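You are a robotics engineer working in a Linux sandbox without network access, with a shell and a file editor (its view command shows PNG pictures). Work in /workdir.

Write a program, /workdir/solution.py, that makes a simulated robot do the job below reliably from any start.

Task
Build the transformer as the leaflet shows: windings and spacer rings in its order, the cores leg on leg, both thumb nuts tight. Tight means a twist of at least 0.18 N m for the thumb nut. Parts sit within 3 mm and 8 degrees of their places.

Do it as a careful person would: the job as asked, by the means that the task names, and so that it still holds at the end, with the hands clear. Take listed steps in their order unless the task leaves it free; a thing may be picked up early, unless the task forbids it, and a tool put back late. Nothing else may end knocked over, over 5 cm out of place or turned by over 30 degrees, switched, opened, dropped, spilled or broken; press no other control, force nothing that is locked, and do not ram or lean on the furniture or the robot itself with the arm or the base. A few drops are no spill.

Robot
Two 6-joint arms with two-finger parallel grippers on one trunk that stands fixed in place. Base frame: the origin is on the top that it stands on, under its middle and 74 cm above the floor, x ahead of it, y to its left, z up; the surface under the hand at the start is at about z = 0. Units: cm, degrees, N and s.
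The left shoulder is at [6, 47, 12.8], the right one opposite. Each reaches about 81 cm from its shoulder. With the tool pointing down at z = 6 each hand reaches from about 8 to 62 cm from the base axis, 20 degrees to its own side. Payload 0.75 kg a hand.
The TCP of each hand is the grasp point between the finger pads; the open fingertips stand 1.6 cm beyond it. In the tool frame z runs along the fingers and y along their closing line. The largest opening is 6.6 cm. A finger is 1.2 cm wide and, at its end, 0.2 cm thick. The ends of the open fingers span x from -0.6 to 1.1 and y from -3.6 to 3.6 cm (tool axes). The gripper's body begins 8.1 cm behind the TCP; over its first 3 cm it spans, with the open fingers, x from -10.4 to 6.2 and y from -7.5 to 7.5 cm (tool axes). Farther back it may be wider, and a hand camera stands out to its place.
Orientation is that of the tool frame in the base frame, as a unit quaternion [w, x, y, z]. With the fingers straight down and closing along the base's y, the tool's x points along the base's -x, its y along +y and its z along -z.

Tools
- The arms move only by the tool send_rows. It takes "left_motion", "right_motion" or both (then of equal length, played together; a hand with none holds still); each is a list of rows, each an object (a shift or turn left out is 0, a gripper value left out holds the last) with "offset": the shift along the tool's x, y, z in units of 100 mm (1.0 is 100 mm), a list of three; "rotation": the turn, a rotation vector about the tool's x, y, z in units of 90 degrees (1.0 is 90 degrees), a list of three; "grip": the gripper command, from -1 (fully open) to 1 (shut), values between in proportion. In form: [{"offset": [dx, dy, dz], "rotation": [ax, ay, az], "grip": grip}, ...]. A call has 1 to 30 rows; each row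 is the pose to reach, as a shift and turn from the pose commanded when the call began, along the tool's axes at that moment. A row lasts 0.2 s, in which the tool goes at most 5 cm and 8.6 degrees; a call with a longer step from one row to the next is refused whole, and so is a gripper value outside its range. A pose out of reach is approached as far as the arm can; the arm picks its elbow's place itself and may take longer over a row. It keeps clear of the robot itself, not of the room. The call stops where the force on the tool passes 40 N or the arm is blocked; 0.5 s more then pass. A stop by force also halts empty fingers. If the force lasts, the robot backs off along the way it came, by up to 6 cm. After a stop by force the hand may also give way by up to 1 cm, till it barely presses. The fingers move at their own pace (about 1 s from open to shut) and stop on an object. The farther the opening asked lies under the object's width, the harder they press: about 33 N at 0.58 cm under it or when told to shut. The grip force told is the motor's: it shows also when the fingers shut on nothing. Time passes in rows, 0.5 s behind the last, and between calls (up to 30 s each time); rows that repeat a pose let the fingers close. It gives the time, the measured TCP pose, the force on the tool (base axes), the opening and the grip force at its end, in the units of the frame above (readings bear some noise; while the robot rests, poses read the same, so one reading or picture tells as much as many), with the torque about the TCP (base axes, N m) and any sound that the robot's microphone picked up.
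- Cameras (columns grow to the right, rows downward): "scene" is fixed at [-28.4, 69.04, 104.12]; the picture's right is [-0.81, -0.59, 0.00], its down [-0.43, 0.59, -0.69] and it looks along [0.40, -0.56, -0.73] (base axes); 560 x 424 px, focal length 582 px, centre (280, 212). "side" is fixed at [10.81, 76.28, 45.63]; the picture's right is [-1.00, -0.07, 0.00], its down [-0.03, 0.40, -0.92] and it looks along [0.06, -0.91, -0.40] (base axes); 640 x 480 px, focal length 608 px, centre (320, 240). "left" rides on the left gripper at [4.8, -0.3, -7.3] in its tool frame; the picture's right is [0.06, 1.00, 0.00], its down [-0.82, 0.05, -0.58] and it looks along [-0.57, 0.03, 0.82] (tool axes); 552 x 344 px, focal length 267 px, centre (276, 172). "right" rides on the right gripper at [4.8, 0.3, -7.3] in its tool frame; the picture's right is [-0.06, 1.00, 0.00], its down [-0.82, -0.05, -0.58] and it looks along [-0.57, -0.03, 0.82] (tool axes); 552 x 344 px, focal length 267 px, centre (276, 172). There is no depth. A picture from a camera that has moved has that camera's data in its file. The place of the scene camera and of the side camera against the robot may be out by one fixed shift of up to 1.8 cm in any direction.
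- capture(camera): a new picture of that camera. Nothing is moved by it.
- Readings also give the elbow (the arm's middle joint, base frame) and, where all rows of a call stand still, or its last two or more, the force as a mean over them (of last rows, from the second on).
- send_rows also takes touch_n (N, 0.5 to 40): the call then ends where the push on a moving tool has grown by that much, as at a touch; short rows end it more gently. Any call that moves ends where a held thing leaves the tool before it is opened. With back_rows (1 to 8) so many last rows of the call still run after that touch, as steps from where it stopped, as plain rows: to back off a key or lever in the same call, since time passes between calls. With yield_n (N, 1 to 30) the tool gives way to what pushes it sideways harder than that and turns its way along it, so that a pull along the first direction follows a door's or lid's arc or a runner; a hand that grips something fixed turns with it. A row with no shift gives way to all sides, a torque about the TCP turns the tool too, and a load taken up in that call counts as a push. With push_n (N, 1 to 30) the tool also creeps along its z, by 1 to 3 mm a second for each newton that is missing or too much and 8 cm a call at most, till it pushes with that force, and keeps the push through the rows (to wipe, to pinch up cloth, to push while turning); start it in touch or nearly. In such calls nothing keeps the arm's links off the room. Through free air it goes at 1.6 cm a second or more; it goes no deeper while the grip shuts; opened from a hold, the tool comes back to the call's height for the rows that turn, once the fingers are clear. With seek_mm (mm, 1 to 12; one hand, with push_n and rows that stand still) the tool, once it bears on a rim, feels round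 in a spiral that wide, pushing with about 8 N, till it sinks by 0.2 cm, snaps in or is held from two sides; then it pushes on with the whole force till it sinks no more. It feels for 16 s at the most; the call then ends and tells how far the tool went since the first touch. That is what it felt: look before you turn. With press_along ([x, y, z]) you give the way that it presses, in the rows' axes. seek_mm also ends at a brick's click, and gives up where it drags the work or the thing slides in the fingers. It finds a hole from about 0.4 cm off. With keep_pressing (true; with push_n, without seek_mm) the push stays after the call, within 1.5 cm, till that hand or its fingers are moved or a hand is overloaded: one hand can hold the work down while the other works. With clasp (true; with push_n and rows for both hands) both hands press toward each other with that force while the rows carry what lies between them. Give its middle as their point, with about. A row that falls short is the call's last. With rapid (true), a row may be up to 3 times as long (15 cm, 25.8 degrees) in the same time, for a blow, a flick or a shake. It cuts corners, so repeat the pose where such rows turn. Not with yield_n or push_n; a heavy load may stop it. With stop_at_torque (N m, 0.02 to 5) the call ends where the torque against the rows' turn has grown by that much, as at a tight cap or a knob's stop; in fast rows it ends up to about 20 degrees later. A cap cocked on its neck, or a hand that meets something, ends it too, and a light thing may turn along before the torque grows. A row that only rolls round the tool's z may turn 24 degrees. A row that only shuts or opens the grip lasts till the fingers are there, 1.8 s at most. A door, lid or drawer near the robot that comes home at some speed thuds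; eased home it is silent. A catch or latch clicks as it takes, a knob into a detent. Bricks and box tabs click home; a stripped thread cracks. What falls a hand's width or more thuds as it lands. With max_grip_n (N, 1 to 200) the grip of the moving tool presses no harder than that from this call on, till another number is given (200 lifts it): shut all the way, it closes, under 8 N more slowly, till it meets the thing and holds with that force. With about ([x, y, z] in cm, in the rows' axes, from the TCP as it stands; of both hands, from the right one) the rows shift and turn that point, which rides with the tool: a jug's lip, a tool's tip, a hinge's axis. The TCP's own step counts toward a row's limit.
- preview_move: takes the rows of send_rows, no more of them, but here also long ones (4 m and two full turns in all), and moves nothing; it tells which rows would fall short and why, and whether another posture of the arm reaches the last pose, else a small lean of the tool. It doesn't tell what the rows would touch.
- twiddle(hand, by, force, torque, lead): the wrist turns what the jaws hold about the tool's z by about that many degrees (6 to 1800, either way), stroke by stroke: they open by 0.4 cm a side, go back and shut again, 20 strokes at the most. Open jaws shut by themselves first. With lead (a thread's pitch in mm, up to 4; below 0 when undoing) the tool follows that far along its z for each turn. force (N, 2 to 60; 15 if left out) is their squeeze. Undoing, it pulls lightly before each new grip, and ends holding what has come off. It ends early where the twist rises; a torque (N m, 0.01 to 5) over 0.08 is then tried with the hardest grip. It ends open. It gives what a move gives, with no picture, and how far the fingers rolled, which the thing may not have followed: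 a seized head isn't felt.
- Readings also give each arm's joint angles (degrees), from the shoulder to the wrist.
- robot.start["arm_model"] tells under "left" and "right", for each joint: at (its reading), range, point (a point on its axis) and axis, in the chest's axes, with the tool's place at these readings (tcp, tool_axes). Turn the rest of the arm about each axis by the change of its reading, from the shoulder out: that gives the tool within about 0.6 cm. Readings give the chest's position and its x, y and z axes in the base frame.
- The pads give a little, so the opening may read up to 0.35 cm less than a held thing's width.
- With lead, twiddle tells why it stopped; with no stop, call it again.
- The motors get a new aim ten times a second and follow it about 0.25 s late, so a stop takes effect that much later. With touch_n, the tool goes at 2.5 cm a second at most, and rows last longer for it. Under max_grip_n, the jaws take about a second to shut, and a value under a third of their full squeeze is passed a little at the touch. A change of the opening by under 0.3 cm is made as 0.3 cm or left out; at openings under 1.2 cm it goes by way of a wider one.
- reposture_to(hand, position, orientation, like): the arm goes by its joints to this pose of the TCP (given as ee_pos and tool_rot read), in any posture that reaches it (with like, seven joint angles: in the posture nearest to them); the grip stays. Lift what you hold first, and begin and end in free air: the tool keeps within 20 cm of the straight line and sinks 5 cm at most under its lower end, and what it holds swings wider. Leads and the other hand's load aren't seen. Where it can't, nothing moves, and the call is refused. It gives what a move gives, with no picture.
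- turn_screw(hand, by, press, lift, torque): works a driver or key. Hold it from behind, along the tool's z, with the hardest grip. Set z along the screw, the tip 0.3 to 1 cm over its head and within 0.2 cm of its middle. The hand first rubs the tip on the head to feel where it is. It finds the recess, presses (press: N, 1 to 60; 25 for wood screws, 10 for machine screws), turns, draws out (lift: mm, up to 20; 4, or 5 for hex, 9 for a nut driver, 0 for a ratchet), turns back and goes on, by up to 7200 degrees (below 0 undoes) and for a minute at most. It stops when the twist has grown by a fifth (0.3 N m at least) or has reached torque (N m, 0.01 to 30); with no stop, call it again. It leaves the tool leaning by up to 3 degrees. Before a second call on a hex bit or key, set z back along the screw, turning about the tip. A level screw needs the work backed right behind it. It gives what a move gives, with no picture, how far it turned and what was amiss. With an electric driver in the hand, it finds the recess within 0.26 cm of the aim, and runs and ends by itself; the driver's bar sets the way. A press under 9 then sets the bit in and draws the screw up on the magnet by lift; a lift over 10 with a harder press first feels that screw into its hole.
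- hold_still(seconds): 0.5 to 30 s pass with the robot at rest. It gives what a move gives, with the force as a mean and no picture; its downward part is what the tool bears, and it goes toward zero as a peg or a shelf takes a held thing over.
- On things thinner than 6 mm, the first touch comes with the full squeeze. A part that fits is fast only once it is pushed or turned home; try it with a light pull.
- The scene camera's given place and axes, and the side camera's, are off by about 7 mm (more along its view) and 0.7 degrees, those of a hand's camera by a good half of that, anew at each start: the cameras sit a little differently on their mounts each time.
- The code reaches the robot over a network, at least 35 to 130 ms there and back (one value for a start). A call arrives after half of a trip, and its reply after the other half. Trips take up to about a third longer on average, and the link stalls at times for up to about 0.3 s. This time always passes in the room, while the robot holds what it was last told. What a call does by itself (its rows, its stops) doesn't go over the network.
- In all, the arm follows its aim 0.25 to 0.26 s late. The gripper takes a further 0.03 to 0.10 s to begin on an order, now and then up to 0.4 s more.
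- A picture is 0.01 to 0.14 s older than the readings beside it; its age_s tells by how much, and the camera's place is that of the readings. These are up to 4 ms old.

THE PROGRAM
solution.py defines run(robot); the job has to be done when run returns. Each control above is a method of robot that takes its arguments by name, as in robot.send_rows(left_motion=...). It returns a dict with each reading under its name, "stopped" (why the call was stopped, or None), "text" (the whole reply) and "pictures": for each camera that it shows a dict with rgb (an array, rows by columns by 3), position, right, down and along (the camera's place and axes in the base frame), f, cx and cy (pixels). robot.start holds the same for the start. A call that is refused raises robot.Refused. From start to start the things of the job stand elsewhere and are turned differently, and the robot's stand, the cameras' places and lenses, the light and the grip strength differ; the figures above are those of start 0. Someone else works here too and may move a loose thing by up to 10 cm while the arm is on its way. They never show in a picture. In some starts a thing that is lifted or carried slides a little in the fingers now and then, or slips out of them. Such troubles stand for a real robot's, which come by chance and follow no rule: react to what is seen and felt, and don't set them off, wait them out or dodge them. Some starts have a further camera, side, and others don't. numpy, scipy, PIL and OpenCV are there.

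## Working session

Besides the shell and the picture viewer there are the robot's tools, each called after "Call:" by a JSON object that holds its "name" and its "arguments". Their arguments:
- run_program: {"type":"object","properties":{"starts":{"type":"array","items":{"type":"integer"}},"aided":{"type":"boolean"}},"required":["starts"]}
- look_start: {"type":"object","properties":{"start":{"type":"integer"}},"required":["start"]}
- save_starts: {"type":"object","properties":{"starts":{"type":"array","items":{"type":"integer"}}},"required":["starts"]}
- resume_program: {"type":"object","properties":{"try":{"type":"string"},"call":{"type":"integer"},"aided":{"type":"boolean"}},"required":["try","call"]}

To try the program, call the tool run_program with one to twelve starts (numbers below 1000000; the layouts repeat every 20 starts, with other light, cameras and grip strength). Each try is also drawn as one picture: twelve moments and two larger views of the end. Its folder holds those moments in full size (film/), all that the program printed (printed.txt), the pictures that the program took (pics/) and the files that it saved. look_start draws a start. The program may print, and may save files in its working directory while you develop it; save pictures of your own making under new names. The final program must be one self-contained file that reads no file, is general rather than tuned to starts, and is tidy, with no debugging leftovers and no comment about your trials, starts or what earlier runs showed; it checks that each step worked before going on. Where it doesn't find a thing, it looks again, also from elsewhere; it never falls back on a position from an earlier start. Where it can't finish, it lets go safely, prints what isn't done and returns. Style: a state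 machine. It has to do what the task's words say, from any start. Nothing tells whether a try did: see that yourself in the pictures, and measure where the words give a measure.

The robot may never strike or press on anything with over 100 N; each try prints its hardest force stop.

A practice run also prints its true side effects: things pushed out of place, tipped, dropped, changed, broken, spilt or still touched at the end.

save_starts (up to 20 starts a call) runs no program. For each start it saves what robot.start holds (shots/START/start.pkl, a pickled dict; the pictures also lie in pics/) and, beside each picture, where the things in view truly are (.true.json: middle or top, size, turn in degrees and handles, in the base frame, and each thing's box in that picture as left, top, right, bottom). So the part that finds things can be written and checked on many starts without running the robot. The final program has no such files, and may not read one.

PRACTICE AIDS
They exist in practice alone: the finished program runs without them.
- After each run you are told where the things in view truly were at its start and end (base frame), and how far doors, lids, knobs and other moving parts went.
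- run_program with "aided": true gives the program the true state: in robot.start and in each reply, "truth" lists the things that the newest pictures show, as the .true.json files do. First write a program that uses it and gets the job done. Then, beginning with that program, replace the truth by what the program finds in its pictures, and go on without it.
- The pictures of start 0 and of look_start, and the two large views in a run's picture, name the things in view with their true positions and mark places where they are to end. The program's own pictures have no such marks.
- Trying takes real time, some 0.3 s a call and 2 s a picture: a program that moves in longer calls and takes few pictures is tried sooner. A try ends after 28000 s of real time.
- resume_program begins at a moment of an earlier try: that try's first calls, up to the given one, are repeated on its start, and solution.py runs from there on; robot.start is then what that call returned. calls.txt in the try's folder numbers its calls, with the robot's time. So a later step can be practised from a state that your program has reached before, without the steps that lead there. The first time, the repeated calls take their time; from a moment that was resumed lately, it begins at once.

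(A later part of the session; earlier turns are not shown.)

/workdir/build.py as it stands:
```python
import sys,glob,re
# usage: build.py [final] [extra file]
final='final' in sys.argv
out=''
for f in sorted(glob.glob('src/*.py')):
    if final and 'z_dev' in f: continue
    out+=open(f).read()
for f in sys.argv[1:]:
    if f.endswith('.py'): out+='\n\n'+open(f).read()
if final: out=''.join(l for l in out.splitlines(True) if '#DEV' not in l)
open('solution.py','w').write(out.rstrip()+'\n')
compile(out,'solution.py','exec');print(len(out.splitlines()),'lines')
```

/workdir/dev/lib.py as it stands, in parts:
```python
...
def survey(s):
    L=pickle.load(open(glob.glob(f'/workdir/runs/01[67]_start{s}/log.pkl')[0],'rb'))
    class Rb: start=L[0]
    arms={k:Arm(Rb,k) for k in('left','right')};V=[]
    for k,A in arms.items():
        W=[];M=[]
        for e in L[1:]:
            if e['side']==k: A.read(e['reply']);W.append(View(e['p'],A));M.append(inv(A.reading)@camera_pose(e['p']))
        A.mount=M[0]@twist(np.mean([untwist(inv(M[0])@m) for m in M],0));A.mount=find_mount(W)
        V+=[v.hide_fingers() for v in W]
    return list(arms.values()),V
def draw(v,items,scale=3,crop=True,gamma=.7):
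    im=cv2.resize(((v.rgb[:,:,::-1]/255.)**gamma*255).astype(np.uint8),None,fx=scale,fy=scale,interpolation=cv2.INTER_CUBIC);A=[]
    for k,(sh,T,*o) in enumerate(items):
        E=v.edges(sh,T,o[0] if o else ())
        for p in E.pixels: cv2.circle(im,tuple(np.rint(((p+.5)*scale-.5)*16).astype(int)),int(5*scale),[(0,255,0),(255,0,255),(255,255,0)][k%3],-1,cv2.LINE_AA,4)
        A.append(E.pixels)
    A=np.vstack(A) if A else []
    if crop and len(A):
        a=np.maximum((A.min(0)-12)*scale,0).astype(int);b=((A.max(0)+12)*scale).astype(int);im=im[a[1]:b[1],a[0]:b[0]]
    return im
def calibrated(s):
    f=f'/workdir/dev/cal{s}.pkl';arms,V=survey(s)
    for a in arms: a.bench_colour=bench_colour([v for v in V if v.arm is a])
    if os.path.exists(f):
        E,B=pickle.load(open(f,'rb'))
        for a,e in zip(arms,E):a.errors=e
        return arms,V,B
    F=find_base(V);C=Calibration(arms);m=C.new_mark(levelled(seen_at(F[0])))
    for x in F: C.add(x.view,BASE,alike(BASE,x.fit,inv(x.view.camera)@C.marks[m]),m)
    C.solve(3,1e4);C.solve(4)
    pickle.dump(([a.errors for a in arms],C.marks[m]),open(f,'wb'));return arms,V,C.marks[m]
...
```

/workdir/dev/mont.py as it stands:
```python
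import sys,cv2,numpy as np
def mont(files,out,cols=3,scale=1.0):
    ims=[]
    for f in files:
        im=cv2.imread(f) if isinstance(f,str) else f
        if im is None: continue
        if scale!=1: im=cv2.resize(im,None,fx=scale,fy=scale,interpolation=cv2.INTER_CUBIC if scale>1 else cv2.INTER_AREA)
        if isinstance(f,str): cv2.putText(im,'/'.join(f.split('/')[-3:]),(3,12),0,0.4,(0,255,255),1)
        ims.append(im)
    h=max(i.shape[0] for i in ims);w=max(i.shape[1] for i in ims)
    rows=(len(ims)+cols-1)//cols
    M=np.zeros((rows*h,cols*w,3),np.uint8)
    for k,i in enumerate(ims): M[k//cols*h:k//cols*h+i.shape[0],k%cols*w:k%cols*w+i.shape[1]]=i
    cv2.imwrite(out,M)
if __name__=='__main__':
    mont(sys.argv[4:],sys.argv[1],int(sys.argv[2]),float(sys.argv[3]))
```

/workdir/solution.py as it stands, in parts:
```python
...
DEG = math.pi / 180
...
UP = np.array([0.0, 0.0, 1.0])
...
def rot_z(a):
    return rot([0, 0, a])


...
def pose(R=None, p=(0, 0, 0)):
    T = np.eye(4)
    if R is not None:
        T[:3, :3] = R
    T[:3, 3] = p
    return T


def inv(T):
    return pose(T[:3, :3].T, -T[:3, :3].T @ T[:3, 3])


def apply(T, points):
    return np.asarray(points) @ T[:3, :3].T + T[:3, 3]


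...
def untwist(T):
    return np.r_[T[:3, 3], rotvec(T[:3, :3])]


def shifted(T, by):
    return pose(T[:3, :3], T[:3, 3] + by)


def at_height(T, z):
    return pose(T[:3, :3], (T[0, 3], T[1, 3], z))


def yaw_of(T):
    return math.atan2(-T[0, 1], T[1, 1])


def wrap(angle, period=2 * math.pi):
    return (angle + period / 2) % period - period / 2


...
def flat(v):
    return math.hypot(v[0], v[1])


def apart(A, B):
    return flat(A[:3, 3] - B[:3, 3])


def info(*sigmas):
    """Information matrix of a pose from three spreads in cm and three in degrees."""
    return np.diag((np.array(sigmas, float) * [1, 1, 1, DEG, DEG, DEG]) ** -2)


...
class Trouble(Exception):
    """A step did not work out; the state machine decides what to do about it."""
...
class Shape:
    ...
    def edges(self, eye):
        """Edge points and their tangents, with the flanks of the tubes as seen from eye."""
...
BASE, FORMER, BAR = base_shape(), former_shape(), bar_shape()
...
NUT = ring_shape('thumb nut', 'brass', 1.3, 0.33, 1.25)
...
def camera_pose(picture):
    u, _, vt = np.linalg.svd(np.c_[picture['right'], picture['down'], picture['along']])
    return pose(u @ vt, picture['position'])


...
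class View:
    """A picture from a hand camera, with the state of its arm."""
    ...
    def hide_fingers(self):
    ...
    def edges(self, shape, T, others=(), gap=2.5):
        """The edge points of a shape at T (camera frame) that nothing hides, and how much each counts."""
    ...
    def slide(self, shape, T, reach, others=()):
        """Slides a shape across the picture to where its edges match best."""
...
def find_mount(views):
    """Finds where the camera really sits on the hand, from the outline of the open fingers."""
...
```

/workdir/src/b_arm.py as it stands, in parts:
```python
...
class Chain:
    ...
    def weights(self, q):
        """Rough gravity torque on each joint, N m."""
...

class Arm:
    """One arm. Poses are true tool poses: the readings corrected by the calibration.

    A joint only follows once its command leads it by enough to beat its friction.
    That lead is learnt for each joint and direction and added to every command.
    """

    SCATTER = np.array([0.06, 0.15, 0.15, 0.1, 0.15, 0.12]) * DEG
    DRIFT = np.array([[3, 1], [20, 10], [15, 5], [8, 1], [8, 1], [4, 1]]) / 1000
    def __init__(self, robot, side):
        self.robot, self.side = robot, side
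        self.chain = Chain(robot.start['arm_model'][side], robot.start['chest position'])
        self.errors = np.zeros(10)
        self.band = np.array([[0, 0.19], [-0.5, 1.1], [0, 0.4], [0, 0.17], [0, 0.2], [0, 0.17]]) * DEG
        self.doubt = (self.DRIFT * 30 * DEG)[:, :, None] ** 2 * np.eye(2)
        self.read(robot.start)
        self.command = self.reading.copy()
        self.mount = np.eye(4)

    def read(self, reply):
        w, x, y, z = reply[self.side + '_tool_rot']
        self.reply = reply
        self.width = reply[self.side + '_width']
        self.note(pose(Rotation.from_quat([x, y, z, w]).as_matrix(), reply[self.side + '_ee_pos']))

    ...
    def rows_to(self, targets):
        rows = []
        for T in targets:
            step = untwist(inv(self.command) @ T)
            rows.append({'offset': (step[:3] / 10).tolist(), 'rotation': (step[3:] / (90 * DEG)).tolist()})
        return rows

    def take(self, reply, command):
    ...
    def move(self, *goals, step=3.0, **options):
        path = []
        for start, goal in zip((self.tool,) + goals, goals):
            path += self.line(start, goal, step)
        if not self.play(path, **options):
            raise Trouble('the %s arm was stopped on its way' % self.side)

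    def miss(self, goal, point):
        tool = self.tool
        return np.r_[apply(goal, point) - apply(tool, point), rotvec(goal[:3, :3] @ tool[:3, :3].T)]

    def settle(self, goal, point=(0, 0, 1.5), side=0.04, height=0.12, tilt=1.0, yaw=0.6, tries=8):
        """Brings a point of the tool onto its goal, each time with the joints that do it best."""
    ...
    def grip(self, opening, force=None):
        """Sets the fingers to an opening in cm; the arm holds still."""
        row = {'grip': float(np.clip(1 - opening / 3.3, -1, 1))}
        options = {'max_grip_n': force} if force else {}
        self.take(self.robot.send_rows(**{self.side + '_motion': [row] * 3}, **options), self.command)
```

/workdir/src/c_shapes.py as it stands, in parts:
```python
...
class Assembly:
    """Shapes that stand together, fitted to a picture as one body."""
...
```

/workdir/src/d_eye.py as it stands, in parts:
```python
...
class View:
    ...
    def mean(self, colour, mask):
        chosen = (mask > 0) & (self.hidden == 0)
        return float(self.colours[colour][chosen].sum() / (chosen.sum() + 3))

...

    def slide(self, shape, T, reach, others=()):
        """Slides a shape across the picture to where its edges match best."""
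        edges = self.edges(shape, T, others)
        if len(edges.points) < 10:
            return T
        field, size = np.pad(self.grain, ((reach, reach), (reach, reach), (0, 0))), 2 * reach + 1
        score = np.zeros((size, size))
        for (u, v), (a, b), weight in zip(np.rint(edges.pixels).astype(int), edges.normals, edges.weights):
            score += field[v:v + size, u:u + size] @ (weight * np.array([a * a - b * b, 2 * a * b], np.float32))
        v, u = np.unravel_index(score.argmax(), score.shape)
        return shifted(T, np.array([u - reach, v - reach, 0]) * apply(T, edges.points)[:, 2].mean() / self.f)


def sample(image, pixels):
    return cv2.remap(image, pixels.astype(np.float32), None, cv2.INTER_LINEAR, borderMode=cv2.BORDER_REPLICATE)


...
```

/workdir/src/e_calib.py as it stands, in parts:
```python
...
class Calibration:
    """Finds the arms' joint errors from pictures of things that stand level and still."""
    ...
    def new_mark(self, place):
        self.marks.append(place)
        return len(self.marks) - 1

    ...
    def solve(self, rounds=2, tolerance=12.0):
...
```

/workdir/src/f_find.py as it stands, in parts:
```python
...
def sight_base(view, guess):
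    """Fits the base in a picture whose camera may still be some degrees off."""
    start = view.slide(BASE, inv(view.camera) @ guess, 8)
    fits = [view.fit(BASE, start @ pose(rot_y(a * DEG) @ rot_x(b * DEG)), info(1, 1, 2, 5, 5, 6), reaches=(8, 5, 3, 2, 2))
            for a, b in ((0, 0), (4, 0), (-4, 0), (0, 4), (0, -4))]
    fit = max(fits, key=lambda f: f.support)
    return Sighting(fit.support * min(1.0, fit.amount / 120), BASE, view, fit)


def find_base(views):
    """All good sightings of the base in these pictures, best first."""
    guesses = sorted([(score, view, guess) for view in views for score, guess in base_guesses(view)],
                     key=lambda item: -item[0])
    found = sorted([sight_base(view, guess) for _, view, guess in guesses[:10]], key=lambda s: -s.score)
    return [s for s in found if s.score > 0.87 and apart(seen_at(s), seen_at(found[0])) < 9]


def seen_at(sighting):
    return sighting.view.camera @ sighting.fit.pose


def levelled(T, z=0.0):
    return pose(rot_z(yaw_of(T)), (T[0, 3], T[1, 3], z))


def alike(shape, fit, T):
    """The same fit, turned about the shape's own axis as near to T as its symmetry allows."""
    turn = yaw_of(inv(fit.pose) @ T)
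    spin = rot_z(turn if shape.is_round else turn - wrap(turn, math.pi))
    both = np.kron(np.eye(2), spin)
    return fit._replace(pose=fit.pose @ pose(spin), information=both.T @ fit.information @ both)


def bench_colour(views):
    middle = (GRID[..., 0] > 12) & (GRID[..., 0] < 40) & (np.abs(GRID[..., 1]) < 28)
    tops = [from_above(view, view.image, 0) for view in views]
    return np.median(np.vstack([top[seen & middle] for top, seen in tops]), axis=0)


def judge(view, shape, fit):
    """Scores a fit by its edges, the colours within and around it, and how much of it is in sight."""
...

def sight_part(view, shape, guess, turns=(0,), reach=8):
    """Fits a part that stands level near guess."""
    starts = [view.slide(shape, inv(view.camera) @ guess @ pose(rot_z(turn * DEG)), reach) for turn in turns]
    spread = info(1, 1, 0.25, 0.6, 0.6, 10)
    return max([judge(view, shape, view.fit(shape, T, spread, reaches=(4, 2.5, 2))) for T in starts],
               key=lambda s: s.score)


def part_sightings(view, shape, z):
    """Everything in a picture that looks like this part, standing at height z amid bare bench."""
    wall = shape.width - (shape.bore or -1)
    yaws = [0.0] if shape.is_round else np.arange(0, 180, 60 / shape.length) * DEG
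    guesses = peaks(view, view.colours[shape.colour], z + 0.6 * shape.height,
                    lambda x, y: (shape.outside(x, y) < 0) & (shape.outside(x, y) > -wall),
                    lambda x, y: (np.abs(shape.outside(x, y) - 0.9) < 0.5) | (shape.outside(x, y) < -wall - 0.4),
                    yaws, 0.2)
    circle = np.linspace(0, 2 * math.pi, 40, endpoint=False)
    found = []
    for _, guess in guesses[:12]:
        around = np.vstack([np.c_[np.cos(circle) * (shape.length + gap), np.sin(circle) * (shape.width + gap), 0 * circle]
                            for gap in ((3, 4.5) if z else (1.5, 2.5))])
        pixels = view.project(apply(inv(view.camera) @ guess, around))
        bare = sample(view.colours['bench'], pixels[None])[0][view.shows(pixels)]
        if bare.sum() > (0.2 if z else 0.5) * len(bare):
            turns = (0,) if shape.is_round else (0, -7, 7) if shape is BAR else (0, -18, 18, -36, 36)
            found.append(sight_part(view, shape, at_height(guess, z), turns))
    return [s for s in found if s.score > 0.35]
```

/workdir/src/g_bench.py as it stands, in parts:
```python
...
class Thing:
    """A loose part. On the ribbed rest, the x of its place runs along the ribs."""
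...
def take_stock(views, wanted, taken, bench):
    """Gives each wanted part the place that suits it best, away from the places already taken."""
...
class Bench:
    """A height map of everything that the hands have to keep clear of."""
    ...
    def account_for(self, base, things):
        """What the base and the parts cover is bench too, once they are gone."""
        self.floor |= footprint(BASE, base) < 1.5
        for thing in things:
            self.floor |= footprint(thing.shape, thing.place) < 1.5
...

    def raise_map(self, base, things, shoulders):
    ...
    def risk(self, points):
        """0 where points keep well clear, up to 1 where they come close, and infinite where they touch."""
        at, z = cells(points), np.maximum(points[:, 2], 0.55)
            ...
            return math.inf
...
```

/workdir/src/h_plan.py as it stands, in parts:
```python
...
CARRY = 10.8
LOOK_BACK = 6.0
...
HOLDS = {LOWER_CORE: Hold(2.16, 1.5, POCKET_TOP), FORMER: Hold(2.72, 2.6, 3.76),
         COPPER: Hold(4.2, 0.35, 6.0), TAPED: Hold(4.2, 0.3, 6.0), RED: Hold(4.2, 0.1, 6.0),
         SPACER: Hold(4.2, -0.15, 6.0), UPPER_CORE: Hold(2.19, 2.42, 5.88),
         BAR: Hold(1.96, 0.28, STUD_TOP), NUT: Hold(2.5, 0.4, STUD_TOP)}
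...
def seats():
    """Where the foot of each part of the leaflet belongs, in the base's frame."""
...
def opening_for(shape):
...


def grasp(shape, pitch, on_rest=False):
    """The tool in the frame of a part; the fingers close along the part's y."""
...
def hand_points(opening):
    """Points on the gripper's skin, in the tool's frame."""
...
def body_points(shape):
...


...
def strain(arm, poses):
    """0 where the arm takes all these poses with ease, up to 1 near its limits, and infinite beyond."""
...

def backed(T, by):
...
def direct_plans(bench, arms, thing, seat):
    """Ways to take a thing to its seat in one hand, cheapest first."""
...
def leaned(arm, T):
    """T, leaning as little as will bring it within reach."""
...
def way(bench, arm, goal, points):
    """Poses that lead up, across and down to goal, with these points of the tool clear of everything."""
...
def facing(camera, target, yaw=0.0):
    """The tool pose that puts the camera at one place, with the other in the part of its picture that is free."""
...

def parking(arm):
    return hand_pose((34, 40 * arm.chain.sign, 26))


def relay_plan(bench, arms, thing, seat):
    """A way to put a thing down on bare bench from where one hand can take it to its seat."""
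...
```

```bash
cd /workdir && cat > src/i_job.py <<'E'


# ---------------------------------------------------------------- the job

GRIP_FORCE = 24
SURVEY = ((30, 52), (28, 44), (26, 36), (24, 28), (22, 20), (21, 12), (20, 4))


class Job:
    """The state machine. Each state does one step and returns the state that comes next."""

    def __init__(self, robot):
        self.robot = robot
        self.arms = [Arm(robot, 'left'), Arm(robot, 'right')]
        self.calibration = Calibration(self.arms)
        self.views, self.things, self.built = [], [], []
        self.bench = self.base = self.thing = self.plan = self.held = None

    # ------------------------------------------------------------ helpers

    @property
    def shape(self):
        return LEAFLET_ORDER[len(self.built)]

    @property
    def seat(self):
        """Where the next part belongs, in the base's frame: around the part that guides it."""
        seat = seats()[len(self.built)]
        if 0 < len(self.built) < LEAFLET_ORDER.index(BAR):
            guide = self.built[min(1, len(self.built) - 1)][1]
            seat = pose(self.built[0][1][:3, :3], (*guide[:2, 3], seat[2, 3]))
        return seat

    @property
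    def body(self):
        return Assembly([(BASE, np.eye(4))] + self.built)

    def map_without(self, thing):
        self.bench.raise_map(self.base, [t for t in self.things if t is not thing], [a.chain.shoulder for a in self.arms])

    def travel(self, arm, goal):
        points = hand_points(round(arm.width))
        if self.held is not None and arm is self.plan.arm:
            points = np.vstack([points, apply(self.held, body_points(self.thing.shape))])
        corners = way(self.bench, arm, goal, points)
        arm.move(*[T for corner in corners for T in (corner, corner)], step=3.5)

    def make_room_for(self, arm):
        for other in self.arms:
            if other is not arm and apart(other.tool, parking(other)) > 3:
                self.travel(other, parking(other))

    def in_hand(self, arm):
        return [] if self.held is None else [(self.thing.shape, inv(arm.mount) @ self.held)]

    # ------------------------------------------------------------ looking round

    def survey(self):
        for arm in self.arms:
            arm.move(parking(arm))
        for arm, y in zip(self.arms, (15, -24)):
            views = []
            for x, target in SURVEY:
                arm.move(facing(np.array([x, y, 36.0]), (target, y, 0)), step=4)
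                views.append(arm.look())
            arm.move(parking(arm), step=4)
            arm.mount = find_mount(views)
            self.views += [view.hide_fingers() for view in views]
            arm.bench_colour = bench_colour(views)
        return self.calibrate

    def book_base(self, sighting):
        fit = alike(BASE, sighting.fit, inv(sighting.view.camera) @ self.calibration.marks[0])
        self.calibration.add(sighting.view, BASE, fit, 0)
        self.calibration.solve(3, 1e4)
        self.base = self.calibration.marks[0]

    def calibrate(self):
        found = find_base(self.views)
        if not found:
            raise Trouble('the base is not to be seen')
        self.calibration.new_mark(levelled(seen_at(found[0])))
        for sighting in found:
            self.book_base(sighting)
        for arm in sorted(self.arms, key=lambda a: flat(a.chain.shoulder - self.base[:3, 3])):
            self.bench = Bench(self.views)
            self.map_without(None)
            self.make_room_for(arm)
            for goal in base_looks(self.bench, arm, self.base):
                self.travel(arm, goal)
                found = find_base([arm.look().hide_fingers()])
                say('look', arm.side, goal[:3, 3], [round(s.score, 2) for s in found])  #DEV
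                for sighting in found[:1]:
                    self.book_base(sighting)
        self.calibration.solve(4)
        return self.stock

    def stock(self):
        self.bench = Bench(self.views)
        for group in take_stock(self.views, LEAFLET_ORDER, [self.base], self.bench):
            thing = Thing(group[0])
            mark = self.calibration.new_mark(thing.place)
            for s in group:
                if s.score > 0.75:
                    self.calibration.add(s.view, s.shape, alike(s.shape, s.fit, inv(s.view.camera) @ thing.place), mark)
            self.things.append(thing)
        self.calibration.solve(4)
        self.base = self.calibration.marks[0]
        for thing, place in zip(self.things, self.calibration.marks[1:]):
            thing.place = pose(thing.place[:3, :3], place[:3, 3])
        self.bench = Bench(self.views)
        self.bench.account_for(self.base, self.things)
        say('errors', [a.errors / DEG for a in self.arms], 'base', self.base[:2, 3], yaw_of(self.base) / DEG)  #DEV
        say([(t.shape.name, t.place[:3, 3].round(1).tolist()) for t in self.things])  #DEV
        return self.choose

    # ------------------------------------------------------------ picking

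    def choose(self):
        if len(self.built) == len(LEAFLET_ORDER):
            return self.finish
        options = []
        for thing in [t for t in self.things if t.shape is self.shape]:
            self.map_without(thing)
            plans = direct_plans(self.bench, self.arms, thing, self.base @ self.seat)[:1]
            if not plans or plans[0].cost > 3:
                plans.append(relay_plan(self.bench, self.arms, thing, self.base @ self.seat))
            options += [(plan, thing) for plan in plans if plan.cost < math.inf]
        if not options:
            raise Trouble('no hand can get at the %s' % self.shape.name)
        self.plan, self.thing = min(options, key=lambda option: option[0].cost)
        say('PLAN', self.shape.name, self.plan.arm.side, 'cost %.1f pitch %.0f' % (self.plan.cost, self.plan.pitch / DEG), self.plan.landing[:3, 3])  #DEV
        return self.approach

    def grasp_pose(self):
        thing, plan = self.thing, self.plan
        return thing.place @ pose(rot_z(plan.turn)) @ grasp(thing.shape, plan.pitch, thing.on_rest)

    def approach(self):
        arm, thing = self.plan.arm, self.thing
        self.map_without(None)
        self.make_room_for(arm)
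        self.travel(arm, backed(self.grasp_pose(), LOOK_BACK))
        if arm.width < 6.3:
            arm.grip(6.6)
        view = arm.look().hide_fingers()
        sighting = sight_part(view, thing.shape, thing.place, (0,) if thing.shape.is_round else (0, -6, 6), 30)
        say(' close %.2f' % sighting.score, untwist(inv(thing.place) @ seen_at(sighting)) / [1, 1, 1, DEG, DEG, DEG])  #DEV
        note('close', view, [(thing.shape, sighting.fit.pose)])  #DEV
        if sighting.score < 0.4:
            raise Trouble('the %s is not where it was' % thing.shape.name)
        turn = 0.0 if thing.shape.is_round else wrap(yaw_of(seen_at(sighting)) - yaw_of(thing.place), math.pi)
        thing.place = pose(rot_z(turn) @ thing.place[:3, :3], (*seen_at(sighting)[:2, 3], thing.place[2, 3]))
        return self.pick

    def pick(self):
        arm, thing, goal = self.plan.arm, self.thing, self.grasp_pose()
        arm.move(backed(goal, 4), backed(goal, 0.5), step=1.0, grip=grip_for(opening_for(thing.shape)))
        ok = arm.settle(goal, side=0.09, height=0.08, tilt=1.0, yaw=0.8, tries=5)
        arm.grip(0, GRIP_FORCE)
        say(' pick', ok, arm.miss(goal, (0, 0, 1.5))[:3], 'width', arm.width, 'force', arm.reply[arm.side + '_finger_force'])  #DEV
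        if not -0.5 < arm.width - HOLDS[thing.shape].width < 0.15:
            raise Trouble('the fingers missed the %s' % thing.shape.name)
        self.held = inv(arm.tool) @ thing.place @ pose(rot_z(self.plan.turn))
        self.held[1, 3] = 0.0
        self.map_without(thing)
        arm.move(leaned(arm, shifted(goal, UP * 4)), step=1.0)
        self.measure_held(arm.look().hide_fingers(), info(0.2, 0.08, 0.1, 0.7, 3, 3))
        return self.carry if self.plan.landing[2, 3] > 0 else self.put_down

    def measure_held(self, view, spread):
        arm, shape = view.arm, self.thing.shape
        fit = view.fit(shape, inv(arm.mount) @ self.held, spread)
        say(' held %.2f %.0f' % (fit.support, fit.amount), untwist(inv(self.held) @ arm.mount @ fit.pose) / [1, 1, 1, DEG, DEG, DEG])  #DEV
        note('held', view, [(shape, fit.pose)])  #DEV
        if fit.support < 0.5:
            raise Trouble('the %s does not sit in the fingers' % shape.name)
        self.held = arm.mount @ fit.pose

    def put_down(self):
        arm, thing = self.plan.arm, self.thing
        goal = self.plan.landing @ grasp(thing.shape, self.plan.pitch)
        self.travel(arm, shifted(goal, UP * 2))
        arm.move(goal, step=0.5)
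        thing.place, thing.on_rest = levelled(arm.tool @ self.held), False
        arm.grip(opening_for(thing.shape))
        self.held = None
        arm.move(backed(goal, LOOK_BACK), step=1.5)
        return self.choose

    # ------------------------------------------------------------ placing

    def measure_base(self, view, reach=0):
        """The base's pose as this arm sees it."""
        start, others = inv(view.camera) @ self.base, self.in_hand(view.arm)
        start = view.slide(self.body, start, reach, others) if reach else start
        fit = view.fit(self.body, start, info(0.5, 0.5, 0.2, 0.4, 0.4, 3), others)
        seen = view.camera @ fit.pose
        say(' base %.2f %.0f' % (fit.support, fit.amount), untwist(inv(self.base) @ seen) / [1, 1, 1, DEG, DEG, DEG])  #DEV
        note('base', view, [(self.body, fit.pose, others)])  #DEV
        if fit.support < 0.6:
            raise Trouble('the base is not where it was')
        self.base = levelled(seen)
        return seen

    def tool_over(self, base, z):
        """The tool pose that holds the part upright over its seat, with its foot at height z."""
        seat = base @ at_height(self.seat, z)
        turn = yaw_of(inv(seat) @ self.plan.landing)
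        turn = turn if self.shape.is_round else turn - wrap(turn, math.pi)
        return seat @ pose(rot_z(turn)) @ inv(self.held)

    def carry(self):
        arm = self.plan.arm
        self.travel(arm, leaned(arm, self.tool_over(self.base, CARRY)))
        self.measure_base(arm.look().hide_fingers(), 25)
        return self.insert

    def insert(self):
        arm, shape, entry = self.plan.arm, self.shape, HOLDS[self.shape].entry
        arm.move(leaned(arm, self.tool_over(self.base, max(entry + 1, CARRY - 1))), self.tool_over(self.base, entry + 0.7), step=1.2)
        view = arm.look().hide_fingers()
        self.measure_held(view, info(0.06, 0.03, 0.05, 0.3, 1, 1))
        base = self.measure_base(view)
        foot = self.held[:3, 3]
        ok = arm.settle(self.tool_over(base, entry + 0.25), foot, side=0.04, height=0.12, tilt=0.8, yaw=0.5)
        say(' settled', ok, arm.miss(self.tool_over(base, entry + 0.25), foot) / [1, 1, 1, DEG, DEG, DEG])  #DEV
        floor = self.seat[2, 3] + 0.12 + max(0.0, -HOLDS[shape].tip)
        if shape is NUT:
            arm.move(self.tool_over(base, entry - 0.4), step=0.3, learn=False)
            say(' nut', arm.miss(self.tool_over(base, entry), foot))  #DEV
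            return self.screw
        self.lower(self.tool_over(base, max(floor, entry - 0.6)))
        if floor < entry - 0.6:
            self.lower(self.tool_over(base, floor))
        return self.release

    def lower(self, goal):
        """Lowers the held part to goal; where it lands on a rim, feels round for the way in."""
        arm, foot = self.plan.arm, self.held[:3, 3]
        arm.move(goal, step=0.4, learn=False)
        for radius in (0.08, 0.13, 0.2, 0):
            above = -arm.miss(goal, foot)[2]
            say('  lower', arm.miss(goal, foot) / [1, 1, 1, DEG, DEG, DEG], arm.reply[arm.side + '_force'])  #DEV
            if above < 0.25:
                return
            if not radius:
                raise Trouble('the %s does not go in' % self.shape.name)
            pressed = shifted(goal, UP * max(0.0, above - 0.5))
            circle = [shifted(pressed, (radius * math.cos(a), radius * math.sin(a), 0)) for a in np.arange(0, 361, 60) * DEG]
            arm.move(*[T for T in circle + [goal] for _ in range(2)], learn=False)

    def release(self):
        arm = self.plan.arm
        arm.grip(opening_for(self.shape))
        self.held = None
        self.things.remove(self.thing)
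        return self.check

    def check(self):
        arm, shape = self.plan.arm, self.shape
        arm.move(leaned(arm, shifted(arm.tool, UP * 3)), leaned(arm, at_height(arm.tool, 12.5)), step=1.5)
        arm.grip(6.6)
        view = arm.look().hide_fingers()
        self.built.append((shape, self.seat))
        base = inv(view.camera) @ self.measure_base(view, 6)
        for k in sorted({min(1, len(self.built) - 1), len(self.built) - 1}):
            part, at = self.built[k]
            others = [(BASE, base)] + [(other, base @ T) for j, (other, T) in enumerate(self.built) if j != k]
            fit = view.fit(part, base @ at, info(0.1, 0.1, 0.01, 0.1, 0.1, 2), others, reaches=(3.5, 2.5, 2))
            say(' check', part.name, '%.2f %.0f' % (fit.support, fit.amount), untwist(inv(base) @ fit.pose) / [1, 1, 1, DEG, DEG, DEG])  #DEV
            self.built[k] = (part, levelled(inv(base) @ fit.pose, at[2, 3]))
        return self.choose

    def screw(self):
        arm = self.plan.arm
        reply = self.robot.twiddle(hand=arm.side, by=1800, force=15, torque=0.3, lead=1.0)
        say(reply['text'])  #DEV
        return None

    def finish(self):
        for arm in self.arms:
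            self.travel(arm, parking(arm))
        return None


def run(robot):
    job = Job(robot)
    state = job.survey
    job, state = resumed(robot, job, state)  #DEV
    while state:
        snapshot(job, state)  #DEV
        try:
            state = state()
        except Trouble as trouble:
            print('Not done:', trouble)
            say('TROUBLE', trouble)  #DEV
            return
E
python3 - <<'E'
p='src/b_arm.py';s=open(p).read()
s=s.replace("""        row = {'grip': float(np.clip(1 - opening / 3.3, -1, 1))}
""","""        row = {'grip': grip_for(opening)}
""")
s=s.replace('''class Arm:''','''def grip_for(opening):
    return float(np.clip(1 - opening / 3.3, -1, 1))


class Arm:''')
s=s.replace("""        self.mount = np.eye(4)
""","""        self.mount = self.bench_colour = None
""")
s+='''
    def look(self):
        picture = self.robot.capture(camera=self.side)['pictures'][self.side]
        if self.mount is None:
            self.mount = inv(self.reading) @ camera_pose(picture)
        return View(picture, self)
'''
open(p,'w').write(s.replace("self.command)\n\n\n    def look","self.command)\n\n    def look"))
p='src/h_plan.py';s=open(p).read()
s=s.replace('''def parking(arm):''','''def base_looks(bench, arm, base):
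    """Tool poses that show the base with the wrist turned many ways."""
    inward = (arm.chain.shoulder - base[:3, 3]) * (1, 1, 0) / flat(arm.chain.shoulder - base[:3, 3])
    for turn, near in ((-130, 8), (-65, -4), (0, 16), (65, -4), (130, 8)):
        for back in np.arange(near, 40, 4):
            T = facing(base[:3, 3] + inward * back + UP * 27, base[:3, 3] + UP * 2,
                       math.atan2(-inward[1], -inward[0]) + turn * DEG)
            if strain(arm, [T]) == 0 and bench.risk(apply(shifted(T, -2 * UP), hand_points(6.6))) == 0:
                yield T
                break


def parking(arm):''')
open(p,'w').write(s)
E
cat > src/z_dev.py <<'E'


import pickle, time, os, glob
np.set_printoptions(precision=2, suppress=True, linewidth=200)
CALLS = [0]
def say(*a):
    with open('log.txt', 'a') as f: print(*a, file=f)
def log_move(arm, reply, cut, astray):
    if cut or astray: say('   !', arm.side, 'astray' if astray else '', reply['stopped'], [l for l in reply['text'].split('\n') if 'reach' in l or 'leant' in l])
def draw(v,items,scale=3,crop=True,gamma=.7):
    im=cv2.resize(((v.rgb[:,:,::-1]/255.)**gamma*255).astype(np.uint8),None,fx=scale,fy=scale,interpolation=cv2.INTER_CUBIC);A=[]
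    for k,(sh,T,*o) in enumerate(items):
        E=v.edges(sh,T,o[0] if o else ())
        for p in E.pixels: cv2.circle(im,tuple(np.rint(((p+.5)*scale-.5)*16).astype(int)),int(5*scale),[(0,255,0),(255,0,255),(255,255,0)][k%3],-1,cv2.LINE_AA,4)
        A.append(E.pixels)
    A=np.vstack(A) if A else []
    if crop and len(A):
        a=np.maximum((A.min(0)-12)*scale,0).astype(int);b=((A.max(0)+12)*scale).astype(int);im=im[a[1]:b[1],a[0]:b[0]]
    return im
class Pk(pickle.Pickler):
    def persistent_id(self, o):
        if isinstance(o, Counted): return 'robot'
        if isinstance(o, (type, Shape)):
            return next((k for k, v in globals().items() if v is o), None)
        if isinstance(o, View) and self.lean:
            for k in ('colours', 'grain'): o.__dict__.pop(k, None)
    lean = True
def dump(o, f):
    with open(f, 'wb') as h: Pk(h).dump(o)
def load(f, robot=None):
    class Un(pickle.Unpickler):
        def persistent_load(self, k): return robot if k == 'robot' else globals()[k]
    return Un(open(f, 'rb')).load()
class Counted:
    def __init__(self, robot): self._r = robot; self.start = robot.start; self.Refused = robot.Refused
    def __getattr__(self, k):
        f = getattr(self._r, k)
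        def g(**a):
            CALLS[0] += 1
            r = f(**a)
            if 'truth' in r and k == 'capture': TRUTH[:] = r['truth']
            return r
        return g
TRUTH = []
NOTES = [0]
def note(label, view, items):
    t0 = time.process_time(); NOTES[0] += 1; os.makedirs('n', exist_ok=True)
    v = copy.copy(view); v.image = None
    dump((v, items, list(TRUTH)), 'n/%03d_%s.pkl' % (NOTES[0], label))
def snapshot(job, state):
    say('[%d] %s' % (CALLS[0], state.__name__))
    os.makedirs('s', exist_ok=True)
    if state.__name__ in ('calibrate', 'stock'): dump((job, state.__name__), 's/%d.pkl' % CALLS[0])
    else:
        j = copy.copy(job); j.views = []
        if job.bench is not None:
            j.bench = copy.copy(job.bench); j.bench.heights = j.bench.tight = j.bench.loose = None
        dump((j, state.__name__), 's/%d_%s.pkl' % (CALLS[0], state.__name__))
RESUME = None
def resumed(robot, job, state):
    robot = Counted(robot)
    if RESUME:
        job, name = load(RESUME, robot); CALLS[0] = int(os.path.basename(RESUME).split('_')[0].split('.')[0])
        if job.bench is not None: job.map_without(job.thing if job.held is not None else None)
        return job, getattr(job, name)
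    job = Job(robot)
    return job, job.survey
E
python3 - <<'E'
p='/workdir/src/i_job.py';s=open(p).read()
s=s.replace("""    job = Job(robot)
    state = job.survey
    job, state = resumed(robot, job, state)  #DEV
""","""    job = Job(robot)  #FINAL
    state = job.survey  #FINAL
    job, state = resumed(robot, None, None)  #DEV
""")
open(p,'w').write(s)
p='/workdir/build.py';s=open(p).read()
s=s.replace("    if f.endswith('.py'): out","    if f.endswith('.pkl'): out+='\\nRESUME=%r\\n'%os.path.abspath(f)\n    if f.endswith('.py'): out").replace("import sys,glob,re","import sys,glob,re,os")
s=s.replace("open('solution.py','w')","out=out.replace('  #FINAL','') if final else ''.join(l for l in out.splitlines(True) if '#FINAL' not in l)\nopen('solution.py','w')")
open(p,'w').write(s)
p='/workdir/dev/lib.py';s=open(p).read()
a=s.index('def draw(');b=s.index('def calibrated')
s=s[:a]+s[b:]+'''
def noted(f):
    v,items,T=load(f);v.image=cv2.GaussianBlur(v.rgb.astype(np.float32),(0,0),.6);return v,items,T
'''
open(p,'w').write(s)
E
cat > dev/show.py <<'E'
# usage: show.py RUNDIR scale cols n1 n2 ...   (notes drawn)
exec(open('/workdir/dev/lib.py').read())
d=glob.glob('/workdir/runs/'+sys.argv[1]+'*')[0];ims=[]
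for k in sys.argv[4:]:
    for f in sorted(glob.glob(f'{d}/n/{int(k):03d}_*' if k.isdigit() else f'{d}/n/*{k}*')):
        v,items,_=noted(f);sc=float(sys.argv[2]);im=draw(v,items,sc,False)[:int(260*sc),int(90*sc):int(462*sc)].copy()
        cv2.putText(im,os.path.basename(f)[:-4],(3,14),0,.5,(0,255,255),1);ims.append(im)
mont(ims,'/tmp/a.png',int(sys.argv[3]))
E
python3 build.py
```

```text
1620 lines
```

Call:
{"name": "run_program", "arguments": {"starts": [14]}}

```text
start 14: the program ran to its end; ended at 125 s after 58 calls; force stops 0; side effects: none; picture: runs/018_start14/film.png
truly, at the start (base frame, cm): 
truly, at the end (base frame, cm): 
Not done: the lower core is not where it was
```

```bash
cd /workdir && cat runs/018_start14/log.txt; python3 dev/show.py 018 2 2 1
```

```text
[0] survey
[32] calibrate
look left [24.45  5.77 18.6 ] [np.float64(0.98)]
look left [26.76  0.3  19.11] [np.float64(0.98)]
look left [25.76  8.31 21.74] [np.float64(0.93)]
look left [31.66  2.8  19.11] [np.float64(0.95)]
look left [28.59  7.88 18.6 ] [np.float64(0.98)]
look right [28.78 -7.75 18.6 ] [np.float64(0.99)]
look right [31.86 -2.67 19.11] [np.float64(0.97)]
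look right [25.95 -8.17 21.74] [np.float64(0.98)]
look right [26.97 -0.16 19.11] [np.float64(0.99)]
look right [24.64 -5.62 18.6 ] [np.float64(0.97)]
[54] stock
errors [array([-0.01, -0.01,  0.11, -0.27,  0.18, -2.03, -0.01,  0.01,  0.01,  0.02]), array([-0.1 , -0.29,  0.38,  0.6 , -0.56, -3.8 , -0.02, -0.02, -0.02,  0.  ])] base [30.1  -0.02] 123.4328452369835
[('lower core', [14.7, 5.4, 0.0]), ('upper core', [23.3, 24.3, 0.0]), ('spacer ring', [29.2, -26.8, 1.4]), ('spacer ring', [28.7, -19.6, 1.4]), ('thumb nut', [35.0, -38.7, 0.0]), ('red winding', [35.9, -19.1, 1.4]), ('thumb nut', [17.8, -24.3, 0.0]), ('coil former', [9.6, 25.1, 0.0]), ('copper winding', [13.4, -4.3, 0.0]), ('clamp bar', [11.9, -14.6, 0.0]), ('taped winding', [9.4, 11.3, 0.0])]
[54] choose
PLAN lower core left cost 0.1 pitch 0 [30.1  -0.02  0.8 ]
[54] approach
 close 0.32 [-0.01  0.07  0.02 -0.58 -0.34  3.71]
TROUBLE the lower core is not where it was
```

View /tmp/a.png

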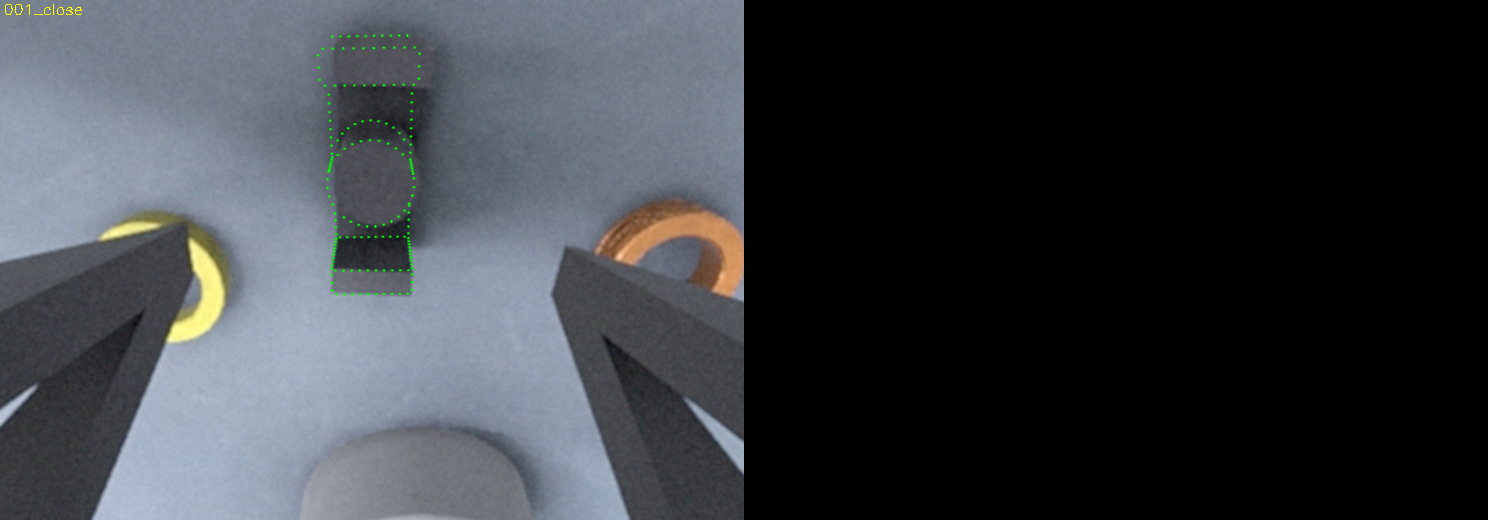

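```bash
cd /workdir && python3 - <<'E'
p='src/d_eye.py';s=open(p).read()
a=s.index('    def slide(');b=s.index('def sample(')
s=s[:a]+'''    def slide(self, shape, starts, reach, others=()):
        """Slides a shape across the picture from each start to where its edges match; best matches first."""
        field, size, found = np.pad(self.grain, ((reach, reach), (reach, reach), (0, 0))), 2 * reach + 1, []
        for T in starts:
            edges, score = self.edges(shape, T, others), np.zeros((size, size))
            for (u, v), (a, b), weight in zip(np.rint(edges.pixels).astype(int), edges.normals, edges.weights):
                score += field[v:v + size, u:u + size] @ (weight * np.array([a * a - b * b, 2 * a * b], np.float32))
            if len(edges.points) >= 10:
                v, u = np.unravel_index(score.argmax(), score.shape)
                by = np.array([u - reach, v - reach, 0]) * apply(T, edges.points)[:, 2].mean() / self.f
                found.append((score.max() / (edges.weights.sum() + 10), shifted(T, by)))
        return [T for _, T in sorted(found, key=lambda item: -item[0])] or list(starts)


'''+s[b:]
open(p,'w').write(s)
p='src/f_find.py';s=open(p).read()
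s=s.replace("start = view.slide(BASE, inv(view.camera) @ guess, 8)","start = view.slide(BASE, [inv(view.camera) @ guess], 8)[0]")
a=s.index('def sight_part(');b=s.index('def part_sightings(')
s=s[:a]+'''def sight_part(view, shape, guess, turn, reach):
    """Fits a part that stands level near guess, turned from it by up to turn degrees."""
    start = inv(view.camera) @ guess
    scale = view.f / max(start[2, 3], 5)
    turns = [0] if shape.is_round else np.linspace(-turn, turn, 1 + 2 * math.ceil(turn * DEG * shape.length * scale / 4))
    starts = view.slide(shape, [start @ pose(rot_z(t * DEG)) for t in turns], round(reach * scale))
    fits = [view.fit(shape, T, info(1, 1, 0.25, 0.6, 0.6, 10), reaches=(5, 3, 2, 2) if scale > 12 else (4, 2.5, 2))
            for T in starts[:2]]
    return max([judge(view, shape, fit) for fit in fits], key=lambda s: s.score)


'''+s[b:]
s=s.replace("""            turns = (0,) if shape.is_round else (0, -7, 7) if shape is BAR else (0, -18, 18, -36, 36)
            found.append(sight_part(view, shape, at_height(guess, z), turns))""","""            found.append(sight_part(view, shape, at_height(guess, z), 10 if shape is BAR else 40, 1.2))""")
open(p,'w').write(s)
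p='src/i_job.py';s=open(p).read()
s=s.replace("(0,) if thing.shape.is_round else (0, -6, 6), 30)","8 if thing.shape is BAR else 20, 1.5)")
s=s.replace("view.slide(self.body, start, reach, others) if","view.slide(self.body, [start], reach, others)[0] if")
open(p,'w').write(s)
E
python3 build.py runs/018_start14/s/54_approach.pkl; tail -3 runs/018_start14/calls.txt | cut -c1-200; head -3 runs/018_start14/calls.txt | cut -c1-200
```

```text
1625 lines
56 118.4 s send_rows
57 125.0 s send_rows
58 125.1 s capture
1 2.2 s send_rows
2 5.4 s send_rows
3 7.6 s send_rows
```

Call:
{"name": "resume_program", "arguments": {"try": "018_start14", "call": 54}}

```text
start 14: the program ran to its end; ended at 153 s after 32 calls; force stops 0; side effects: none; picture: runs/019_start14/film.png
truly, at the start (base frame, cm): 
truly, at the end (base frame, cm): 
Not done: the fingers missed the coil former
```

```bash
cd /workdir && cat $(ls -d runs/019*)/log.txt
```

```text
[54] approach
 close 0.48 [ 0.   -0.02 -0.01 -0.1  -0.09  0.23]
[58] pick
 pick False [-0.03  0.01  0.09] width 2.08 force 22.9
 held 0.96 83 [-0.01  0.02  0.01  0.14  0.05 -0.02]
[67] carry
 base 1.00 95 [-0.05 -0.01 -0.01 -0.08  0.15  0.03]
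[69] insert
 held 0.92 83 [ 0.01  0.   -0.01  0.04 -0.15 -0.01]
 base 0.99 118 [-0.02  0.03 -0.03  0.02  0.15 -0.09]
 settled True [-0.02  0.02 -0.   -0.14 -0.01 -0.26]
  lower [-0.03  0.03 -0.05  0.17  0.09 -0.15] [0.1, -0.4, -0.3]
[75] release
[76] check
 base 0.98 253 [ 0.02 -0.03 -0.01  0.03 -0.19  0.11]
 check lower core 0.97 97 [-0.01  0.01  0.8   0.01  0.    0.01]
[79] choose
PLAN coil former left cost 0.5 pitch -10 [30.14 -0.06  1.6 ]
[79] approach
 close 0.92 [-0.14  0.07 -0.1  -0.28  0.14  0.41]
[82] pick
 pick True [0.   0.09 0.02] width 0.0 force 22.7
TROUBLE the fingers missed the coil former
```

```bash
cd /workdir && python3 dev/show.py 019 1.2 3 1 2 3 4 5 6 7; ls runs/019_start14 runs/019_start14/pics | head -40; tail -12 runs/019_start14/calls.txt
```

```text
runs/019_start14:
calls.txt
film
film.png
log.txt
n
pics
printed.txt
s
solution.py

runs/019_start14/pics:
069_right.json
069_right.png
075_left.json
075_left.png
085_left.json
085_left.png
088_left.json
088_left.png
090_left.json
090_left.png
099_left.json
099_left.png
103_left.json
103_left.png
75 132.1 s send_rows
76 133.7 s send_rows
77 135.6 s send_rows
78 137.2 s send_rows
79 137.3 s capture
80 144.3 s send_rows
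81 146.3 s send_rows
82 146.4 s capture
83 148.6 s send_rows
84 149.6 s send_rows
85 150.6 s send_rows
86 153.0 s send_rows
```

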